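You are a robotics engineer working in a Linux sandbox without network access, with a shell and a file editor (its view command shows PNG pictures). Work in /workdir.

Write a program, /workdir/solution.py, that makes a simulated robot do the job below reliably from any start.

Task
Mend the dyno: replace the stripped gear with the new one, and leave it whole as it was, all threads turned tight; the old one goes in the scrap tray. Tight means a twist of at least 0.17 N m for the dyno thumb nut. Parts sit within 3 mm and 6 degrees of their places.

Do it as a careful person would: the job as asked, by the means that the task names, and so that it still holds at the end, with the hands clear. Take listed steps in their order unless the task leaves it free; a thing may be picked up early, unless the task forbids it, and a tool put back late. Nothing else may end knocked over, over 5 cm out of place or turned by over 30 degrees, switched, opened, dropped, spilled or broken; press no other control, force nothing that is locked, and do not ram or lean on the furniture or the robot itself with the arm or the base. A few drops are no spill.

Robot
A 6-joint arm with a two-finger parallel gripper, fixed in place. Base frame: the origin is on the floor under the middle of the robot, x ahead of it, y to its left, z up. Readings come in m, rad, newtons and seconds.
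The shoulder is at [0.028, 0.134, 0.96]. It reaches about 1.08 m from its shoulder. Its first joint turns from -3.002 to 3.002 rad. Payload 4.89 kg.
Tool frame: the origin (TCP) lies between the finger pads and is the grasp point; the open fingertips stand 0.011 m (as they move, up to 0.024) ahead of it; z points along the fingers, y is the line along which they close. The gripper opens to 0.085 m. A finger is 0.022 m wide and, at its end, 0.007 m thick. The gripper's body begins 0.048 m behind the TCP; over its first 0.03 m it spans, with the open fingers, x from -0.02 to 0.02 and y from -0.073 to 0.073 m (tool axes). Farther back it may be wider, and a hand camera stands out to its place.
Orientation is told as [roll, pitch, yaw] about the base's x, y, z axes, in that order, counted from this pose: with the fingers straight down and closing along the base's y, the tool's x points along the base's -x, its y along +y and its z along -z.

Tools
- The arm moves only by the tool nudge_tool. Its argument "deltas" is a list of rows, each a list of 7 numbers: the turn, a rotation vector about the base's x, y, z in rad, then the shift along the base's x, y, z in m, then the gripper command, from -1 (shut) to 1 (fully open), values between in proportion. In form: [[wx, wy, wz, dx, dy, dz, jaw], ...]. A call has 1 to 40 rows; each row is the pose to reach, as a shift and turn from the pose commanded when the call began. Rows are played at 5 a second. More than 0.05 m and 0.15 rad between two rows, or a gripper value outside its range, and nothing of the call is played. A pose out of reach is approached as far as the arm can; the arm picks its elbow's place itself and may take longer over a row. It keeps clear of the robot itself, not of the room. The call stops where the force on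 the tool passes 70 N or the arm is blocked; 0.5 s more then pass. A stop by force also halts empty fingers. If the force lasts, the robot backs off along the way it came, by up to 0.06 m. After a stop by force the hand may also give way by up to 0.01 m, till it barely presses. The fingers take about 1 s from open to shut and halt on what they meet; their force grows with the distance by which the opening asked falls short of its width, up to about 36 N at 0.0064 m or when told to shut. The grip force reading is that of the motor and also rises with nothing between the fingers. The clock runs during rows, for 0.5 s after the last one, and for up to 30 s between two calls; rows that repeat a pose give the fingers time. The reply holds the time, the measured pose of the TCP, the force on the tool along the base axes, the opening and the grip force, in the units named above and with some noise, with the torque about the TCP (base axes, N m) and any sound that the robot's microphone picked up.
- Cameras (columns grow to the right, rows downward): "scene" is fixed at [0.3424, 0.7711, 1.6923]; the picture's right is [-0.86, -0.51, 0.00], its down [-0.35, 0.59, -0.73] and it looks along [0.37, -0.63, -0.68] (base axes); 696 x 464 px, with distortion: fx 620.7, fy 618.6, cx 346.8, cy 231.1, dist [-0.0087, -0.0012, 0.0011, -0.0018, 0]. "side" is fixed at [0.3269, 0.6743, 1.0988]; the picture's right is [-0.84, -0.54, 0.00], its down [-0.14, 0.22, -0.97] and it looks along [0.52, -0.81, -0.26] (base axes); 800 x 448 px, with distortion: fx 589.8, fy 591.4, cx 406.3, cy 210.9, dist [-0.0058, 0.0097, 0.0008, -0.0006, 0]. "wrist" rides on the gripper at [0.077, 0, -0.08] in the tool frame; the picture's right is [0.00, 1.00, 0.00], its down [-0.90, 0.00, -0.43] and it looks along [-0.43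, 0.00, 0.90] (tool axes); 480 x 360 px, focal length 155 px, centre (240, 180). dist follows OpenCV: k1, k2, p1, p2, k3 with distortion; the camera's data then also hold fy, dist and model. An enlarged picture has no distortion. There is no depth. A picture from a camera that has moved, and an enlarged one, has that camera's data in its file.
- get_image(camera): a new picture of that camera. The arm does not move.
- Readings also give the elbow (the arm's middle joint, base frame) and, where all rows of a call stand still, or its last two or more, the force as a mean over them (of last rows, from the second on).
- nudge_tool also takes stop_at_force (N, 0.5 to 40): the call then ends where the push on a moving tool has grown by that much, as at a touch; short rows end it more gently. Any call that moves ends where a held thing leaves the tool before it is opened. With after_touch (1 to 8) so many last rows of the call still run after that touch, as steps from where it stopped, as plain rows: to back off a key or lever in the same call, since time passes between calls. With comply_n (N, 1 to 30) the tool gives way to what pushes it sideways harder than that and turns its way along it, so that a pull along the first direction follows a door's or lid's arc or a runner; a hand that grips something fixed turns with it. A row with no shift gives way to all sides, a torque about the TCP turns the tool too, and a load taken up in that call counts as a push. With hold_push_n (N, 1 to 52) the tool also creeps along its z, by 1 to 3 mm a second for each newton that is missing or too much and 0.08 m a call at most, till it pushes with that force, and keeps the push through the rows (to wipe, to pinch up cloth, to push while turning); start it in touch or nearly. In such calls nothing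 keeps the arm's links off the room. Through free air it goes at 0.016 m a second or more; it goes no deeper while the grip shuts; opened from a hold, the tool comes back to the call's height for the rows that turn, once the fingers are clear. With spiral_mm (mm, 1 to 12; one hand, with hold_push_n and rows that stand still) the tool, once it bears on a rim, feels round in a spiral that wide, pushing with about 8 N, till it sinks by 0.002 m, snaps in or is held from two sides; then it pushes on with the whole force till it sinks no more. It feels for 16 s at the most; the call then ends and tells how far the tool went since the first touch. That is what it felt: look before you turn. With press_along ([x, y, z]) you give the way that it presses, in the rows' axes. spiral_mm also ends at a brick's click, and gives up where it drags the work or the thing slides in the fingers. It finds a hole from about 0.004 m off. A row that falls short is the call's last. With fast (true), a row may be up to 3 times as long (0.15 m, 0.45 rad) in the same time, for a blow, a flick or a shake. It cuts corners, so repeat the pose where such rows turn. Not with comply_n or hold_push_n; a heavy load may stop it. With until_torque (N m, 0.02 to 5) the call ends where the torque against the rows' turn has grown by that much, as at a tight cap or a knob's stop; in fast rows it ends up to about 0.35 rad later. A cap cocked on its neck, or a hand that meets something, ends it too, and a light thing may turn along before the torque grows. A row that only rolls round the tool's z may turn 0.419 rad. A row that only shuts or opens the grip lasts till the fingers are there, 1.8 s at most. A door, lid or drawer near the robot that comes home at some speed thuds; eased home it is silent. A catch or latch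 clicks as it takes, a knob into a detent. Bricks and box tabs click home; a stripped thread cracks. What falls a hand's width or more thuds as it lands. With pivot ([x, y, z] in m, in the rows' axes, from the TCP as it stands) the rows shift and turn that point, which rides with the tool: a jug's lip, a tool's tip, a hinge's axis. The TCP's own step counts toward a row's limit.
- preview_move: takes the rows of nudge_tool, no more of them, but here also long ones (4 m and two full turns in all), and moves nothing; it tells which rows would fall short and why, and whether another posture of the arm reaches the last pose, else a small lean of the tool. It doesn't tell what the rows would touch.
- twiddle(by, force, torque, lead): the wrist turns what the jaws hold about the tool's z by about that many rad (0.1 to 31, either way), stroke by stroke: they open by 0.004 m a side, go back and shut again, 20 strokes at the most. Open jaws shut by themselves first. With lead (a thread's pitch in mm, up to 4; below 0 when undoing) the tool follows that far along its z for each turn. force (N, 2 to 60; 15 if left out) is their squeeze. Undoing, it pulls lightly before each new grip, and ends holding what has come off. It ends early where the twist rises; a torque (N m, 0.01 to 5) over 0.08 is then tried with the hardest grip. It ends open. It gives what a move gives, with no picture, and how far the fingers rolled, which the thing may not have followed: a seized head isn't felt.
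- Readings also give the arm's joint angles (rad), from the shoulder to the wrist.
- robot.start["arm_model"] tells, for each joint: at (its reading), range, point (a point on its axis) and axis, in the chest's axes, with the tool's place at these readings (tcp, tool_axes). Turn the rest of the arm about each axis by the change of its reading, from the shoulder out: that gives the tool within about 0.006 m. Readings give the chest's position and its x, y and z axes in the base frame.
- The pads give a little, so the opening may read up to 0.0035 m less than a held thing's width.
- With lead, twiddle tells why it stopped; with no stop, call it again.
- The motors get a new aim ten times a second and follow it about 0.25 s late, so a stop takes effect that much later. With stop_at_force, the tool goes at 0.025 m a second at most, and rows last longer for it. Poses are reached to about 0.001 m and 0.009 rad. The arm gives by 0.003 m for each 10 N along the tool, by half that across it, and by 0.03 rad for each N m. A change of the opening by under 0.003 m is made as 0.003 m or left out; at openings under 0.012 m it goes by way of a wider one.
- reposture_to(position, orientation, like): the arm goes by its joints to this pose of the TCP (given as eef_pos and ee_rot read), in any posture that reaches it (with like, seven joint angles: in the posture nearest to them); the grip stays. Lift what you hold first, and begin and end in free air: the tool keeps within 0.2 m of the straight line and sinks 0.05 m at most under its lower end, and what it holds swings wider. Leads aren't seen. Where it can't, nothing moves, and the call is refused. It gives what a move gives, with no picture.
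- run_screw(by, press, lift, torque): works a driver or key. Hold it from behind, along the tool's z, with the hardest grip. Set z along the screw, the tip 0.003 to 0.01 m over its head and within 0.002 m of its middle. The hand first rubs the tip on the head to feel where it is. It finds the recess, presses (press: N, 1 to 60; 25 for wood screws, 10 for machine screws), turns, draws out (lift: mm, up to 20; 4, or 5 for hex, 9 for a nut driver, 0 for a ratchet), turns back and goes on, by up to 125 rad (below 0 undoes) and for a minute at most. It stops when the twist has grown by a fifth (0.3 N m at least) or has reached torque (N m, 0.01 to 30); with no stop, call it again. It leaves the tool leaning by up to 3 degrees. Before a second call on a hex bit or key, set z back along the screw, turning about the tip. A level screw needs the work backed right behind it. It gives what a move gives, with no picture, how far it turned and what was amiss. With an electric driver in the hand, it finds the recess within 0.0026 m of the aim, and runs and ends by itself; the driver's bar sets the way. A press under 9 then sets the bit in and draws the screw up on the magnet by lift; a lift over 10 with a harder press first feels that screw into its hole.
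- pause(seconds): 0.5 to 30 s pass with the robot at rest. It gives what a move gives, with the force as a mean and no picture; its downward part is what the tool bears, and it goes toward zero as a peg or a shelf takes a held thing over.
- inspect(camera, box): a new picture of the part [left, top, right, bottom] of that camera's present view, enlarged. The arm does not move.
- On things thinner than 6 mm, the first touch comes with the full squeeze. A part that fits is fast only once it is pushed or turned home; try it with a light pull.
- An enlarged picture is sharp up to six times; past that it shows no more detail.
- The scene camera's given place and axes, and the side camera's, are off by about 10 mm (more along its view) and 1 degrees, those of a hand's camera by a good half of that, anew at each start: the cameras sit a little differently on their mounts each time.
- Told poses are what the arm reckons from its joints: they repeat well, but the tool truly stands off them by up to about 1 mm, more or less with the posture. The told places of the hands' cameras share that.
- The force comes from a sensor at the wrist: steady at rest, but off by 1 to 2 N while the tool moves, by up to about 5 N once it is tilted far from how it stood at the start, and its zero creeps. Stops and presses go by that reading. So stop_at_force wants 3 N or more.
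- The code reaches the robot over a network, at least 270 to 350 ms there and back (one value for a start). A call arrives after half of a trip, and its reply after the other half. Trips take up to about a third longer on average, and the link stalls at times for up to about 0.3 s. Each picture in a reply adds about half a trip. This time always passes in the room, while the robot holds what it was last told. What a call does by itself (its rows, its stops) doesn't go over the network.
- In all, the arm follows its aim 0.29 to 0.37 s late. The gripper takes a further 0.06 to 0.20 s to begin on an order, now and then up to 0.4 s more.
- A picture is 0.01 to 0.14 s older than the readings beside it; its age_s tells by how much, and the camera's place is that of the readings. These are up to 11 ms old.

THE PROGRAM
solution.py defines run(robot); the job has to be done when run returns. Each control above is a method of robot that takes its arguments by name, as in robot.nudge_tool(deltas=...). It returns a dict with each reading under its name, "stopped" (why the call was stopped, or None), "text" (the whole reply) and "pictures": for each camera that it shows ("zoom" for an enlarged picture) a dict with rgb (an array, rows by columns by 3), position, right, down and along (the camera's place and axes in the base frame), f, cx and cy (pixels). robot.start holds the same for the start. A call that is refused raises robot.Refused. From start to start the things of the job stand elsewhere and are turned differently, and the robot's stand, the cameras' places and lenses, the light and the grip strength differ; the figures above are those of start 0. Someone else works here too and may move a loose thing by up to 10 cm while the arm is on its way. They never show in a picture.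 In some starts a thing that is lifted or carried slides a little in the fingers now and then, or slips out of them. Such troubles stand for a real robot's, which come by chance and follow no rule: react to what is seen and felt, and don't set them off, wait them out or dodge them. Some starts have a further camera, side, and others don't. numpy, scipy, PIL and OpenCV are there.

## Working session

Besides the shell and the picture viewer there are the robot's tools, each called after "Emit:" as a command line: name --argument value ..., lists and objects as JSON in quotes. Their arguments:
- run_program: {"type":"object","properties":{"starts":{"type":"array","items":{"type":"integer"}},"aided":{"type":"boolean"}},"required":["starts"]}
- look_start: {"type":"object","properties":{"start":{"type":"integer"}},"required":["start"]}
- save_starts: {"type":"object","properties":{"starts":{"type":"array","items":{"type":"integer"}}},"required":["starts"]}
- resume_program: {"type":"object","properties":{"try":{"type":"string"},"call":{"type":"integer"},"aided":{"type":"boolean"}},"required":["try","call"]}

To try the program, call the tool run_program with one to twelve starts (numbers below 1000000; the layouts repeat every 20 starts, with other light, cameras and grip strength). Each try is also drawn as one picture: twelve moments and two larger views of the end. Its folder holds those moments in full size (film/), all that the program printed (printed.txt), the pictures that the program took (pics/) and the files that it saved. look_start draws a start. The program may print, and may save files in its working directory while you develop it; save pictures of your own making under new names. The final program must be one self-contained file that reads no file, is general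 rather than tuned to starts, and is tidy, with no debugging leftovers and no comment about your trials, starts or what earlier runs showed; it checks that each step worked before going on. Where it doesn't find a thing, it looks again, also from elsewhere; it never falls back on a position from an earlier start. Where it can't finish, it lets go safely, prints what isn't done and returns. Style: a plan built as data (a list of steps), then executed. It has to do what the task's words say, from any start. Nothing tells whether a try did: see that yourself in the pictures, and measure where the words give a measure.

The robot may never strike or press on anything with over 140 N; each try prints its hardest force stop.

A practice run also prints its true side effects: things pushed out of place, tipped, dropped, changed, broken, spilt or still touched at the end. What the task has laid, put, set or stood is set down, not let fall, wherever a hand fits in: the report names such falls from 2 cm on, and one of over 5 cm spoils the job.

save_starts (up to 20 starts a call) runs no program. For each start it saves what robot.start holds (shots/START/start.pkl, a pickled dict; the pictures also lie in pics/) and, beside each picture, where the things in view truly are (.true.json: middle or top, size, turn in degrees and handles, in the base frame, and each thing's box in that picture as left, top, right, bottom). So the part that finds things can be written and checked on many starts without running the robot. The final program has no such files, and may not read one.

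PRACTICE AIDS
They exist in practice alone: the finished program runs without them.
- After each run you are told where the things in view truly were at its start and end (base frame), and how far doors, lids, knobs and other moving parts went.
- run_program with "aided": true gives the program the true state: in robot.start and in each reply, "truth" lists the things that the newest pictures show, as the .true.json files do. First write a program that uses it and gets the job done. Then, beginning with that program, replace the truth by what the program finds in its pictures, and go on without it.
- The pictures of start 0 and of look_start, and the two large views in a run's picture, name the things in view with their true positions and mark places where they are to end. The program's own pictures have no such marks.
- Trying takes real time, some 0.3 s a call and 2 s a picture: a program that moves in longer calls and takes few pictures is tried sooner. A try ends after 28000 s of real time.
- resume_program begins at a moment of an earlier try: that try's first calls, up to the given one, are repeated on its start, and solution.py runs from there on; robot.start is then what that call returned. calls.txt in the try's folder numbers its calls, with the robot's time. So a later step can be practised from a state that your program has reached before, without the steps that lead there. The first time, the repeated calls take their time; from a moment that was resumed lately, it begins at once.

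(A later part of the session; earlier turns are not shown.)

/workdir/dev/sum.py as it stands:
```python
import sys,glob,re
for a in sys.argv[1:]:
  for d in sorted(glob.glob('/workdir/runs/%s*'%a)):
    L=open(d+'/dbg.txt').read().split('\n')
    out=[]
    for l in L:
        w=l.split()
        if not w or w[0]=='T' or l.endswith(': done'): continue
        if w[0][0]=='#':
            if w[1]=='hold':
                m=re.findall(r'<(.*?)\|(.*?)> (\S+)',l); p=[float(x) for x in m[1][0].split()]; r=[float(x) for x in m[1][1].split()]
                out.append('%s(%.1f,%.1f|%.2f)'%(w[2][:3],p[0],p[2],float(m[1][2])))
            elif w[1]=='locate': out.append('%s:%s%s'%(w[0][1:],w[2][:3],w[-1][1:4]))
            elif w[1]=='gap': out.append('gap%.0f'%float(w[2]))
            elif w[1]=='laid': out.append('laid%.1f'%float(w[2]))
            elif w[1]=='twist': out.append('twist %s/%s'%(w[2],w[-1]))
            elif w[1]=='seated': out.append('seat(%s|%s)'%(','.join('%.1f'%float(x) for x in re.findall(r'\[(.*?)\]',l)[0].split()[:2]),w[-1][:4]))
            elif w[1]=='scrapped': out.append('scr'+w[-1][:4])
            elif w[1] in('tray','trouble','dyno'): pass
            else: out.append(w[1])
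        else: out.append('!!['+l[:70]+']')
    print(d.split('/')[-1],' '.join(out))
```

```bash
cd /workdir; python3 dev/sum.py 017 | cut -c1-1800
```

```text
017_start3 laid-0.9 !![take off the second nut: it slipped out of the fingers] 69:red.71 71:red.63 laid-0.4 laid0.2 laid0.1 scr0.47 116:whi.33 118:whi.34 new(-1.0,-33.1|0.22) new(-0.6,-33.4|0.11) !![fit the new gear: it has shifted in the fingers] laid19.3 !![fit the new gear: it did not come down as expected] laid0.0 137:whi.33 139:whi.33 new(-0.2,-32.9|0.21) new(-11.8,-27.7|0.10) !![fit the new gear: it has shifted in the fingers] laid0.1 155:whi.33 157:whi.33 new(-0.6,-32.0|0.21) new(1.6,-27.3|0.10) !![fit the new gear: it has shifted in the fingers] laid0.4 173:whi.33 175:whi.10 !![fit the new gear: the new gear is no longer where it was] 180:whi.35 182:whi.32 new(0.1,-32.9|0.20) new(0.0,-32.7|0.10) !![fit the new gear: it has shifted in the fingers] !![Not done: fit the new gear; fit the flywheel; fit the bridge; put on t]
017_start4 laid-0.6 laid-0.1 laid-0.6 laid0.3 laid-0.1 scr0.23 112:whi.34 114:whi.32 new(-0.0,-33.4|0.25) new(4.8,-38.3|0.12) gap-5 seat(0.5,-0.2|0.08) !![fit the new gear: it does not sit in its place] 129:whi.07 130:whi.09 133:whi.09 134:whi.10 137:whi.11 138:whi.08 141:whi.10 142:whi.22 144:whi.10 !![fit the new gear: the new gear is no longer where it was] 149:whi.17 151:whi.08 !![fit the new gear: the new gear is no longer where it was] 156:whi.06 157:whi.25 159:whi.07 !![fit the new gear: the new gear is no longer where it was] 164:whi.07 165:whi.05 168:whi.09 169:whi.09 172:whi.12 173:whi.08 176:whi.10 177:whi.10 180:whi.10 181:whi.08 184:whi.11 185:whi.10 !![fit the new gear: the new gear is not to be seen] 189:whi.06 190:whi.05 193:whi.09 194:whi.09 197:whi.12 198:whi.08 201:whi.09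 202:whi.11 205:whi.09 206:whi.09 209:whi.08 210:whi.10 !![fit the new gear: the new gear is not to be seen] !![Not done: fit the new gear; fit the flywheel; fit the bridge; put on t]
017_start5 laid-0.4 laid0.2 laid-0.4 laid-0.2 laid0.3 scr0.39 112:whi.35 114:whi.33 new(0.3,-33.0|0.25) new(7.5,-42.3|0.18) gap-9 seat(-0.3,-0.1|0.11) !![fit the new gear: it does not sit in its place] 129:whi.06 130:whi.10 133:whi.10 134:whi.10 137:whi.11 138:whi.07 141:whi.11 142:whi.22 144:whi.06 !![fit the new gear: the new gear is no longer where it was] 149:whi.12 150:whi.14 153:whi.10 154:whi.10 157:whi.11 158:whi.12 161:whi.10 162:whi.22 164:whi.09 !![fit the new gear: the new gear is no longer where it was] 169:whi.12 170:whi.12 173:whi.10 174:whi.25 176:whi.07 !![fit the new gear: the new gear is no longer where it was] 181:whi.10 182:whi.07 185:whi.10 186:whi.25 188:whi.07 !![fit the new gear: the new gear is no longer where it was] 193:whi.10 194:whi.21 196:whi.09 !![fit the new gear: the new gear is no longer where it was] !![Not done: fit the new gear; fit the flywheel; fit the bridge; put on t]
017_start7 laid0.2 laid0.3 laid-0.3 laid-0.0 laid0.2 scr0.32 112:whi.37 114:whi.35 new(-0.3,-32.5|0.26) new(2.9,-25.9|0.11) !![fit the new gear: it has shifted in the fingers] laid18.8 !![fit the new gear: it did not come down as expected] laid0.2 133:whi.34 135:whi.33 new(0.1,-32.6|0.25) new(6.0,-28.4|0.11) gap4 new(11.5,-32.0|0.17) gap6 new(9.8,-40.3|0.24) gap3 seat(2.9,-0.0|0.12) !![fit the new gear: it does not sit in its place] 156:whi.07 157:whi.24 159:whi.05 !![fit the new gear: the new gear is no longer where it was] 164:whi.20 166:whi.09 !![fit the new gear: the new gear is no longer where it was] 171:whi.11 172:whi.22 174:whi.11 !![fit the new gear: the new gear is no longer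 where it was] !![Not done: fit the new gear; fit the flywheel; fit the bridge; put on t]
```

```bash
cd /workdir && wc -l dev/src/*.py && cat dev/src/a_head.py
```

```text
  168 dev/src/a_head.py
  232 dev/src/b_vision.py
  118 dev/src/c_hand.py
  434 dev/src/d_job.py
   43 dev/src/e_plan.py
   56 dev/src/z_debug.py
 1051 total
"""Replace the stripped gear of the motor dyno.

The hand camera finds the dyno and is calibrated on its two thumb nuts. The dyno is then
taken apart onto free spots of the mat, the old gear is laid in the scrap tray, and the dyno
is built up again with the new gear. Every part is looked for afresh before it is picked up.

Poses are 4 x 4 matrices in the base frame. The hand's frame has z up, y along the closing
line and x pointing away from its camera. A part's frame lies in the middle of its underside;
the x of the bridge and of the dyno runs along the bridge's arrow. Units: m, rad, N.
"""
from dataclasses import dataclass

import cv2
import numpy as np
from scipy.optimize import least_squares
from scipy.spatial.transform import Rotation

QUARTER = np.pi / 2
UP = np.array([0.0, 0.0, 1.0])

BENCH_HEIGHT = 0.74     # first guess only: the height is then seen and felt
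OVERVIEW = 0.33         # hand heights over the table: clear of the instruction card,
TRAVEL = 0.135          # and clear of the dyno
CRUISE = 0.037          # a carried part passes this high over the mat, clear of all loose things,
LANE = 0.09             # and this far in front of the dyno
FINGERTIP = 0.0238      # shut fingertips ahead of the grasp point
FULL_OPENING = 0.085
CAMERA = (-0.077, 0, 0.08)

STUD = 0.065            # studs from the dyno's middle
STUD_TOP = 0.0845
PIN_TOP = 0.0695
PITCH = 0.001
THREAD_TURNS = 6
TIGHT = 0.17            # N m
ATTEMPTS = 6


class Trouble(Exception):
    """A step did not work out; it may be tried again."""


# ---------------------------------------------------------------- geometry

def pose(position, yaw=0.0):
    matrix = np.eye(4)
    matrix[:3, :3] = Rotation.from_rotvec(UP * yaw).as_matrix()
    matrix[:3, 3] = position
    return matrix


def place(matrix):
    return matrix[:3, 3].copy()


def heading(matrix):
    return np.arctan2(matrix[1, 0], matrix[0, 0])


def lean(matrix):
    return np.arccos(np.clip(matrix[2, 2], -1, 1))


def apply(matrix, points):
    return np.asarray(points) @ matrix[:3, :3].T + matrix[:3, 3]


def shifted(matrix, shift):
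    return pose(shift) @ matrix


def at_height(matrix, height):
    return shifted(matrix, UP * (height - matrix[2, 3]))


def difference(start, end):
    """The turn (a rotation vector) and the shift from one pose to another."""
    return Rotation.from_matrix(end[:3, :3] @ start[:3, :3].T).as_rotvec(), place(end) - place(start)


def moved(matrix, turn, shift):
    result = shifted(matrix, shift)
    result[:3, :3] = Rotation.from_rotvec(turn).as_matrix() @ matrix[:3, :3]
    return result


def wrap(angle):
    return (angle + np.pi) % (2 * np.pi) - np.pi


def apart(a, b):
    """Level distance between two points."""
    return np.hypot(a[0] - b[0], a[1] - b[1])


def level_grid(centre, half, step):
    ticks = np.arange(-round(half / step), round(half / step) + 1) * step
    x, y = np.meshgrid(ticks, ticks, indexing="ij")
    return np.stack([x, y, 0 * x], -1) + centre


# ---------------------------------------------------------------- the parts

def circle(radius, height, count, x=0.0):
    """Edge samples, each a point and its tangent."""
    a = np.linspace(0, 2 * np.pi, count, endpoint=False)
    return np.stack([x + radius * np.cos(a), radius * np.sin(a), height + 0 * a,
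                     -np.sin(a), np.cos(a), 0 * a], -1)


def line(start, end, height, count):
    start, end = np.array([*start, height]), np.array([*end, height])
    tangent = (end - start) / np.linalg.norm(end - start)
    return np.hstack([np.linspace(start, end, count + 2)[1:-1], np.tile(tangent, (count, 1))])


@dataclass(frozen=True, eq=False)
class Shape:
    colour: str
    gloss: float        # how readily glare hides that colour
    radius: float       # half its width
    reach: float        # half the length of its straight middle piece; 0 if it is round
    height: float
    width: float        # where the fingers take it
    opening: float      # of the fingers on their way to it
    grip: float         # grasp point over its underside
    sure: float         # the edge score from which it counts as seen
    edges: np.ndarray


NUT_EDGES = np.vstack([circle(0.0044, 0.013, 48), circle(0.00315, 0.013, 24), circle(0.012, 0.013, 24)])
GEAR_EDGES = np.vstack([circle(0.00225, 0.019, 40), circle(0.00635, 0.019, 32),
                        circle(0.02275, 0.006, 41), circle(0.0249, 0.006, 43)])
FLYWHEEL_EDGES = np.vstack([circle(0.0022, 0.019, 32), circle(0.0232, 0.019, 72)])
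BRIDGE_EDGES = np.vstack(
    [line((-0.077, y), (0.077, y), 0.008, 30) for y in (-0.012, 0.012)]
    + [line((0.025, y), (0.047, 0), 0.008, 10) for y in (-0.008, 0.008)]
    + [line((0.025, -0.008), (0.025, 0.008), 0.008, 10)]
    + [circle(0.0033, 0.008, 20, x) for x in (-STUD, STUD)]
    + [circle(0.0022, 0.008, 16, x) for x in (-0.02, 0.014)])

NUT = Shape("red", 0.3, 0.0125, 0, 0.013, 0.0253, 0.04, 0.0255, 0.35, NUT_EDGES)
NEW_GEAR = Shape("white", 1, 0.025, 0, 0.019, 0.0138, 0.03, 0.0328, 0.16, GEAR_EDGES)
OLD_GEAR = Shape("brown", 0, 0.025, 0, 0.019, 0.0135, 0.03, 0.0328, 0.13, GEAR_EDGES)
FLYWHEEL = Shape("brass", 0.6, 0.0235, 0, 0.019, 0.0472, 0.065, 0.0317, 0.42, FLYWHEEL_EDGES)
BRIDGE = Shape("blue", 0.8, 0.012, 0.066, 0.008, 0.024, 0.04, 0.0248, 0.45, BRIDGE_EDGES)
TRAY_SIZE = (0.12, 0.1, 0.028)
TRAY_FLOOR = 0.004


@dataclass(frozen=True, eq=False)
class Part:
    name: str
    shape: Shape
    seat: tuple         # its place on the dyno: along the arrow, and over the table
    tip: float          # the height of the pins or studs that it goes over
    crosswise: bool     # on the dyno the fingers close across the bridge's line
    aside: tuple        # where it is best laid down: along the arrow, and toward the robot


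FIRST_NUT = Part("nut at the arrow's tip", NUT, (STUD, 0.071), STUD_TOP, False, (0.13, 0.14))
SECOND_NUT = Part("nut at the arrow's tail", NUT, (-STUD, 0.071), STUD_TOP, False, (-0.13, 0.14))
BEARING_BRIDGE = Part("bridge", BRIDGE, (0.0, 0.063), STUD_TOP, True, (0.0, 0.14))
BRASS_FLYWHEEL = Part("flywheel", FLYWHEEL, (-0.02, 0.043), PIN_TOP, True, (0.17, 0.02))
STRIPPED_GEAR = Part("stripped gear", OLD_GEAR, (0.014, 0.043), PIN_TOP, False, (-0.1, 0.1))
SPARE_GEAR = Part("new gear", NEW_GEAR, (0.014, 0.043), PIN_TOP, False, (0.1, 0.1))
```

```bash
cd /workdir && cat dev/src/b_vision.py
```

```text
# ---------------------------------------------------------------- seeing

class View:
    """A picture with its camera; mount is a correction (shift, turn) in the camera's axes."""

    def __init__(self, picture, mount=np.zeros(6), offset=0.0):
        self.rgb = picture["rgb"].astype(np.float32)
        u, _, vt = np.linalg.svd(np.array([picture[k] for k in ("right", "down", "along")], float))
        self.told_axes = u @ vt
        self.told_position = np.array(picture["position"], float) + offset
        self.focal = picture["f"]
        self.centre = np.array([picture["cx"], picture["cy"]]) - 0.5
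        self.correct(mount)

    def correct(self, mount):
        self.position = self.told_position + self.told_axes.T @ mount[:3]
        self.axes = Rotation.from_rotvec(mount[3:]).as_matrix() @ self.told_axes

    def project(self, points):
        local = (points - self.position) @ self.axes.T
        return self.centre + self.focal * local[..., :2] / np.maximum(local[..., 2:], 1e-3)

    def sample(self, points, image=None):
        """The picture's values at a 2-D array of points; zero outside the picture."""
        pixels = np.clip(self.project(points), -1e4, 1e4).astype(np.float32)
        return cv2.remap(self.rgb if image is None else image, pixels, None, cv2.INTER_LINEAR)

    def slide(self, point, height):
        """The point at that height on the same line of sight."""
        sight = point - self.position
        return self.position + sight * (height - self.position[2]) / sight[2]

    def edge_field(self, blur):
        """Per pixel the doubled direction of the colour gradient, of length 0 to 1."""
        smooth = cv2.GaussianBlur(np.sqrt(self.rgb + 10), (0, 0), blur)
        gy, gx = np.gradient(smooth * blur, axis=(0, 1))
        field = np.stack([(gx * gx - gy * gy).sum(-1), 2 * (gx * gy).sum(-1)], -1)
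        strength = np.sqrt(np.linalg.norm(field, axis=-1, keepdims=True)) + 1e-6
        return (field / (strength * (strength + 0.6))).astype(np.float32)


def tint(rgb, colour):
    """How far each pixel has the colour, from 0 to 1."""
    def rise(value, low, high):
        return np.clip((value - low) / (high - low), 0, 1)

    r, g, b = rgb[..., 0], rgb[..., 1], rgb[..., 2]
    reddish, bluish = (r - g) / (r + g + 20), (b - g) / (b + g + 20)
    if colour == "red":
        return rise(reddish, 0.14, 0.28) * rise(bluish, -0.25, -0.17)
    if colour == "blue":
        return rise(bluish, 0.06, 0.16) * rise(b - r, 35, 65)
    if colour == "brass":
        return rise(-bluish, 0.18, 0.28) * rise(reddish, -0.08, -0.02) * rise(-reddish, -0.3, -0.22)
    if colour == "brown":
        return rise(reddish, 0.0, 0.05) * rise(-reddish, -0.3, -0.22) * rise(-g, -125, -100)
    if colour == "white":
        return rise(-abs(reddish), -0.19, -0.13) * rise(bluish, -0.13, -0.08) * rise(r, 85, 115)
    if colour == "glare":
        return rise(rgb.min(-1), 150, 190)
    return rise(-reddish, 0.09, 0.17) * rise(-bluish, -0.05, -0.01) * rise(g, 30, 50)


def disc(radius, step):
    size = 2 * int(round(radius / step)) + 1
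    return cv2.getStructuringElement(cv2.MORPH_ELLIPSE, (size, size))


def bare_mat(view, grid):
    """Where the level grid shows the green mat; its printed lines count as mat."""
    step = apart(grid[1, 0], grid[0, 0])
    green = (tint(view.sample(grid), "green") > 0.5).astype(np.uint8)
    return cv2.morphologyEx(green, cv2.MORPH_CLOSE, disc(0.004, step)) > 0


def likely_places(view, shape, centre, half):
    """Where the shape's colour (or glare) fills its outline and ends there: (merit, pose), best first."""
    step = max(half / 220, shape.radius / 16)
    grid = level_grid(centre + UP * shape.height * 0.6, half, step)
    rgb = view.sample(grid)
    alike = np.maximum(tint(rgb, shape.colour), shape.gloss * tint(rgb, "glare"))
    unlike = (1 - alike + bare_mat(view, grid)).astype(np.float32) / 2
    x, y, _ = np.moveaxis(level_grid(np.zeros(3), shape.radius + shape.reach + 0.02, step), -1, 0)
    yaws = np.arange(0, np.pi, step * 2 / (shape.radius + shape.reach)) if shape.reach else [0.0]
    merits = []
    for yaw in yaws:
        along, across = x * np.cos(yaw) + y * np.sin(yaw), y * np.cos(yaw) - x * np.sin(yaw)
        outside = np.hypot(np.maximum(abs(along) - shape.reach, 0), across) - shape.radius
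        inside, border = outside < 0, (outside > 0.003) & (outside < 0.014)
        merits.append(cv2.filter2D(alike, -1, inside / inside.sum()) * cv2.filter2D(unlike, -1, border / border.sum()))
    merit, best = np.max(merits, 0), np.argmax(merits, 0)
    peaks = np.argwhere((merit > 0.25) & (merit == cv2.dilate(merit, disc(shape.radius + shape.reach / 2, step))))
    found = [(merit[i, j], pose([*grid[i, j, :2], centre[2]], yaws[best[i, j]])) for i, j in peaks]
    return sorted(found, key=lambda sighting: -sighting[0])


def trays(view, centre, half):
    """Red patches of the scrap tray's size, as poses at the centre's height."""
    step = 0.002
    grid = level_grid(centre + UP * TRAY_SIZE[2] * 0.8, half, step)
    red = cv2.morphologyEx((tint(view.sample(grid), "red") > 0.5).astype(np.uint8), cv2.MORPH_OPEN, disc(0.004, step))
    found = []
    for outline in cv2.findContours(red.T.copy(), cv2.RETR_EXTERNAL, cv2.CHAIN_APPROX_SIMPLE)[0]:
        middle, sides, angle = cv2.minAreaRect(outline)
        if np.allclose(np.sort(sides)[::-1] * step, TRAY_SIZE[:2], atol=0.025):
            yaw = np.radians(angle) + QUARTER * (sides[0] < sides[1])
            found.append(pose([*(grid[0, 0, :2] + np.array(middle) * step), centre[2]], yaw))
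    return found


def fit_edges(view, shape, guess, spans):
    """Match the shape's edges to the picture; returns the best pose and its score (0 to 1).

    spans bound the search, in the guess's axes: shifts along x, y and the line of sight,
    then turns about x, y and z through the middle of the part's top.
    """
    top = UP * shape.height
    points, tangents = shape.edges[:, :3] - top, shape.edges[:, 3:]
    pivot = apply(guess, top)
    sight = view.position - pivot
    directions = np.stack([guess[:3, 0], guess[:3, 1], sight / sight[2]])
    pixel = np.linalg.norm(sight) / view.focal
    size = shape.radius + shape.reach
    units = np.array([1, 1, np.linalg.norm(sight) / size / 2, 1.5 / size, 1.5 / size, 1 / size])
    spans = np.array(spans, float)

    def score(trials, field):
        turns = guess[:3, :3] @ Rotation.from_rotvec(trials[:, 3:]).as_matrix()
        world = (turns @ points.T).transpose(0, 2, 1) + (pivot + trials[:, :3] @ directions)[:, None]
        middle = len(trials) // 2
        along = view.project(world[middle] + 1e-4 * tangents @ turns[middle].T) - view.project(world[middle])
        angle = 2 * np.arctan2(along[:, 1], along[:, 0])
        return -(view.sample(world, field) * np.stack([np.cos(angle), np.sin(angle)], -1)).sum(-1).mean(-1)

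    def lattice(counts, step):
        ticks = [np.arange(-n, n + 1) * step * unit for n, unit in zip(counts, units)]
        return np.stack(np.meshgrid(*ticks, indexing="ij"), -1).reshape(-1, 6)

    step = 2 * pixel
    while np.prod(2 * np.ceil(spans / units / step) + 1) > 20000:
        step *= 1.1
    trials = lattice(np.ceil(spans / units / step), step)
    best = trials[score(trials, view.edge_field(max(1.5, 0.6 * step / pixel))).argmax()]
    field = view.edge_field(1.2)
    while step > 0.1 * pixel:
        step *= 0.7
        trials = best + lattice((spans > 0) * (2 if np.count_nonzero(spans) < 5 else 1), step)
        scores = score(trials, field)
        best = trials[scores.argmax()]
    result = np.eye(4)
    result[:3, :3] = guess[:3, :3] @ Rotation.from_rotvec(best[3:]).as_matrix()
    result[:3, 3] = pivot + best[:3] @ directions - result[:3, :3] @ top
    return result, scores.max()


def nut_pairs(view, centre, half):
    """Likely dynos, best first: two red nuts with blue between them and the mat around."""
    step = 0.002
    grid = level_grid(centre, half, step)
    rgb = view.sample(grid)
    red, blue, mat = tint(rgb, "red"), tint(rgb, "blue"), tint(rgb, "green")
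    inner, outer = disc(0.011, step).astype(np.float32), disc(0.03, step).astype(np.float32)
    spots = cv2.filter2D(red, -1, inner / inner.sum()) - cv2.filter2D(red, -1, outer / outer.sum())
    peaks = np.argwhere((spots > 0.15) & (spots == cv2.dilate(spots, disc(0.02, step))))
    pairs = []
    for i, a in enumerate(peaks):
        for b in peaks[:i]:
            misfit = abs(np.linalg.norm(a - b) * step / (2 * STUD) - 1)
            if misfit < 0.25:
                between = np.linspace(a, b, 20)[4:-4].astype(int)
                ring = (a + b) / 2 + circle(0.13, 0, 40)[:, :2] / step
                ring = np.clip(ring, 0, len(grid) - 1).astype(int)
                merit = (min(spots[tuple(a)], spots[tuple(b)]) * (1 - 2 * misfit)
                         * (0.3 + blue[tuple(between.T)].mean()) * mat[tuple(ring.T)].mean())
                pairs.append((merit, grid[tuple(a)], grid[tuple(b)]))
    return sorted((pair for pair in pairs if pair[0] > 0.03), key=lambda pair: -pair[0])


def nut_top(view, near):
    """The middle of the nut's brass insert at the height of the given point, and its score."""
    step = 0.0005
    grid = level_grid(near, 0.032, step)
    radius = np.linalg.norm(level_grid(np.zeros(3), 0.011, step), axis=-1)
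    knob, insert = (radius > 0.0053) & (radius < 0.0105), radius < 0.004
    match = cv2.filter2D(tint(view.sample(grid), "red"), -1,
                         (knob / knob.sum() - insert / insert.sum()).astype(np.float32))
    rough = grid[np.unravel_index(match.argmax(), match.shape)]
    fitted, _ = fit_edges(view, NUT, pose(rough - UP * NUT.height), (0.001, 0.001, 0, 0, 0, 0))
    return apply(fitted, UP * NUT.height), match.max()


def calibrate(views, dyno):
    """Fit the dyno's pose and the hand camera's mount to views of the two nuts."""
    def nuts(x):
        top = FIRST_NUT.seat[1] + NUT.height
        return apply(pose([x[0], x[1], dyno[2, 3]], x[2]), [[STUD, 0, top], [-STUD, 0, top]])

    def misfits(x):
        errors = []
        for view, index, pixel in sightings:
            view.correct(x[3:])
            nut = nuts(x)[index]
            errors.extend((view.project(nut) - pixel) / view.focal * np.linalg.norm(nut - view.position))
        return np.r_[errors, x[3:6] * 0.02, x[6:] * 0.01] * 1000

    x = np.r_[dyno[:2, 3], heading(dyno), np.zeros(6)]
    for _ in range(2):
        sightings = []
        for view in views:
            view.correct(x[3:])
            for index, nut in enumerate(nuts(x)):
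                top, match = nut_top(view, nut)
                if match > 0.35:
                    sightings.append((view, index, view.project(top)))
        if len(sightings) < 1.5 * len(views):
            raise Trouble("the nuts are not seen clearly")
        fit = least_squares(misfits, x, loss="soft_l1", f_scale=0.3)
        x = fit.x
    if np.median(abs(fit.fun)) > 0.35:
        raise Trouble("the views of the dyno do not agree")
    for view in views:
        view.correct(x[3:])
    return pose([x[0], x[1], dyno[2, 3]], x[2]), x[3:]


def arrow_first(views, frame, top):
    """The bridge's frame, turned round if its white arrow points the other way."""
    arrow = level_grid([0.031, 0, top], 0.003, 0.001)
    turned = frame @ pose([0, 0, 0], np.pi)
    return max((frame, turned), key=lambda way: sum(view.sample(apply(way, arrow))[..., 0].mean() for view in views))
```

```bash
cd /workdir && cat dev/src/c_hand.py
```

```text
# ---------------------------------------------------------------- moving

class Hand:
    """The arm and its gripper, moved to absolute poses."""

    def __init__(self, robot):
        self.robot = robot
        self.read(robot.start)
        self.aim = self.actual          # the pose last commanded
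        self.arrivals = 1               # free arrivals that this aim has been averaged over
        self.opening = FULL_OPENING
        self.mount = np.zeros(6)
        self.offsets = []               # between the camera's told place and the hand's
        camera = View(robot.start["pictures"]["wrist"])
        self.camera = camera, self.actual

    def read(self, reply):
        self.reply = reply
        self.actual = pose(reply["eef_pos"])
        self.actual[:3, :3] = Rotation.from_euler("xyz", reply["ee_rot"]).as_matrix()
        return reply["stopped"]

    def adopt(self, reply):
        """Take over the pose in which one of the robot's own routines ended."""
        stop = self.read(reply)
        self.aim, self.arrivals = self.actual, 0
        return stop

    def row(self, turn=(0, 0, 0), shift=(0, 0, 0)):
        return [float(v) for v in (*turn, *shift, 2 * self.opening / FULL_OPENING - 1)]

    def move(self, *targets, step=0.028, **limits):
        """Go straight from target to target; returns why the arm stopped short, or None."""
        path, start = [], self.aim
        for target in targets:
            turn, shift = difference(start, target)
            count = int(np.ceil(max(np.linalg.norm(shift) / step, np.linalg.norm(turn) / 0.135, 1)))
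            if np.linalg.norm(shift) > 1e-4 or np.linalg.norm(turn) > 1e-3 or target is targets[-1]:
                path += [moved(start, turn * part, shift * part) for part in (*np.arange(1, count + 1) / count, 1)]
                start = target
        for first in range(0, len(path), 40):
            rows = [self.row(*difference(self.aim, point)) for point in path[first:first + 40]]
            stop = self.read(self.robot.nudge_tool(deltas=rows, **limits))
            if stop and "row's line" in stop:
                part = (place(self.actual) - place(self.aim)) @ shift / max(shift @ shift, 1e-12)
                self.aim = moved(self.aim, turn * np.clip(part, 0, 1), shift * part)
            elif stop:
                self.adopt(self.reply)
            if stop and "left the tool" in stop:
                raise Trouble("it slipped out of the fingers")
            if stop:
                return stop
            self.aim = path[:first + 40][-1]
        if np.linalg.norm(shift) > 0.02 and not limits:
            self.arrivals = min(self.arrivals + 1, 4)
            self.aim = moved(self.aim, *(part / self.arrivals for part in difference(self.aim, self.actual)))
        return None

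    def go(self, *targets, **options):
        if self.move(*targets, **options):
            raise Trouble("the hand met something on its way")

    def travel(self, target, level):
        """Go to the target without moving sideways below the given level."""
        self.go(at_height(self.aim, max(level, self.aim[2, 3])), at_height(target, max(level, target[2, 3])), target)

    def feel_down(self, lowest, force=4):
        """Sink slowly until something is met; tells whether it was."""
        return bool(self.move(at_height(self.aim, lowest), step=0.001, stop_at_force=force))

    def spiral(self, push=8, width=4):
        return self.adopt(self.robot.nudge_tool(deltas=[self.row()] * 3, hold_push_n=push, spiral_mm=width))

    def twiddle(self, **arguments):
        stop = self.adopt(self.robot.twiddle(**arguments))
        self.opening = 0.0 if self.reply["finger_force"] > 5 else self.width
        return stop or ""

    def fingers(self, opening):
        self.opening = opening
        if self.read(self.robot.nudge_tool(deltas=[self.row()] * 3)):
            self.adopt(self.reply)

    @property
    def height(self):
        return self.actual[2, 3]

    @property
    def width(self):
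        return self.reply["gripper_width"]

    def view(self, picture):
        self.offsets.append(apply(self.actual, CAMERA) - picture["position"])
        return View(picture, self.mount, np.mean(self.offsets, 0))

    def glance(self):
        return self.view(self.robot.get_image(camera="wrist")["pictures"]["wrist"])

    def look(self, frame, half_x, half_y, height):
        """An enlarged picture of the box that stands on the frame's origin."""
        camera, first_pose = self.camera
        corners = [[x, y, z] for x in (-half_x, half_x) for y in (-half_y, half_y) for z in (0, height)]
        pixels = camera.project(apply(first_pose @ np.linalg.inv(self.actual) @ frame, corners))
        size = np.array(camera.rgb.shape[1::-1])
        half = size / 2 * np.clip(((np.ptp(pixels, axis=0) + 12) / size).max(), 1 / 6, 1)
        middle = np.clip((pixels.min(0) + pixels.max(0)) / 2, half, size - half)
        box = [int(round(v)) for v in (*(middle - half), *(middle + half))]
        return self.view(self.robot.inspect(camera="wrist", box=box)["pictures"]["zoom"])


def hand_outline(opening):
    """Points on the hand's outside, in its own frame: fingers, knuckles, body and camera."""
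    layers = [(0.011, opening / 2 + 0.007, -0.023), (0.011, opening / 2 + 0.012, 0.008),
              (0.018, opening / 2 + 0.028, 0.022), (0.02, 0.06 + 0.15 * opening, 0.05), (0.04, 0.04, 0.075)]
    points = [[sx * x, sy * y, z] for x, y, z in layers for sx in (-1, 0, 1) for sy in (-1, 1)]
    return np.array(points + [[x, y, z] for x, z in ((-0.1, 0.075), (-0.07, 0.06), (0.06, 0.085)) for y in (-0.025, 0.025)])
```

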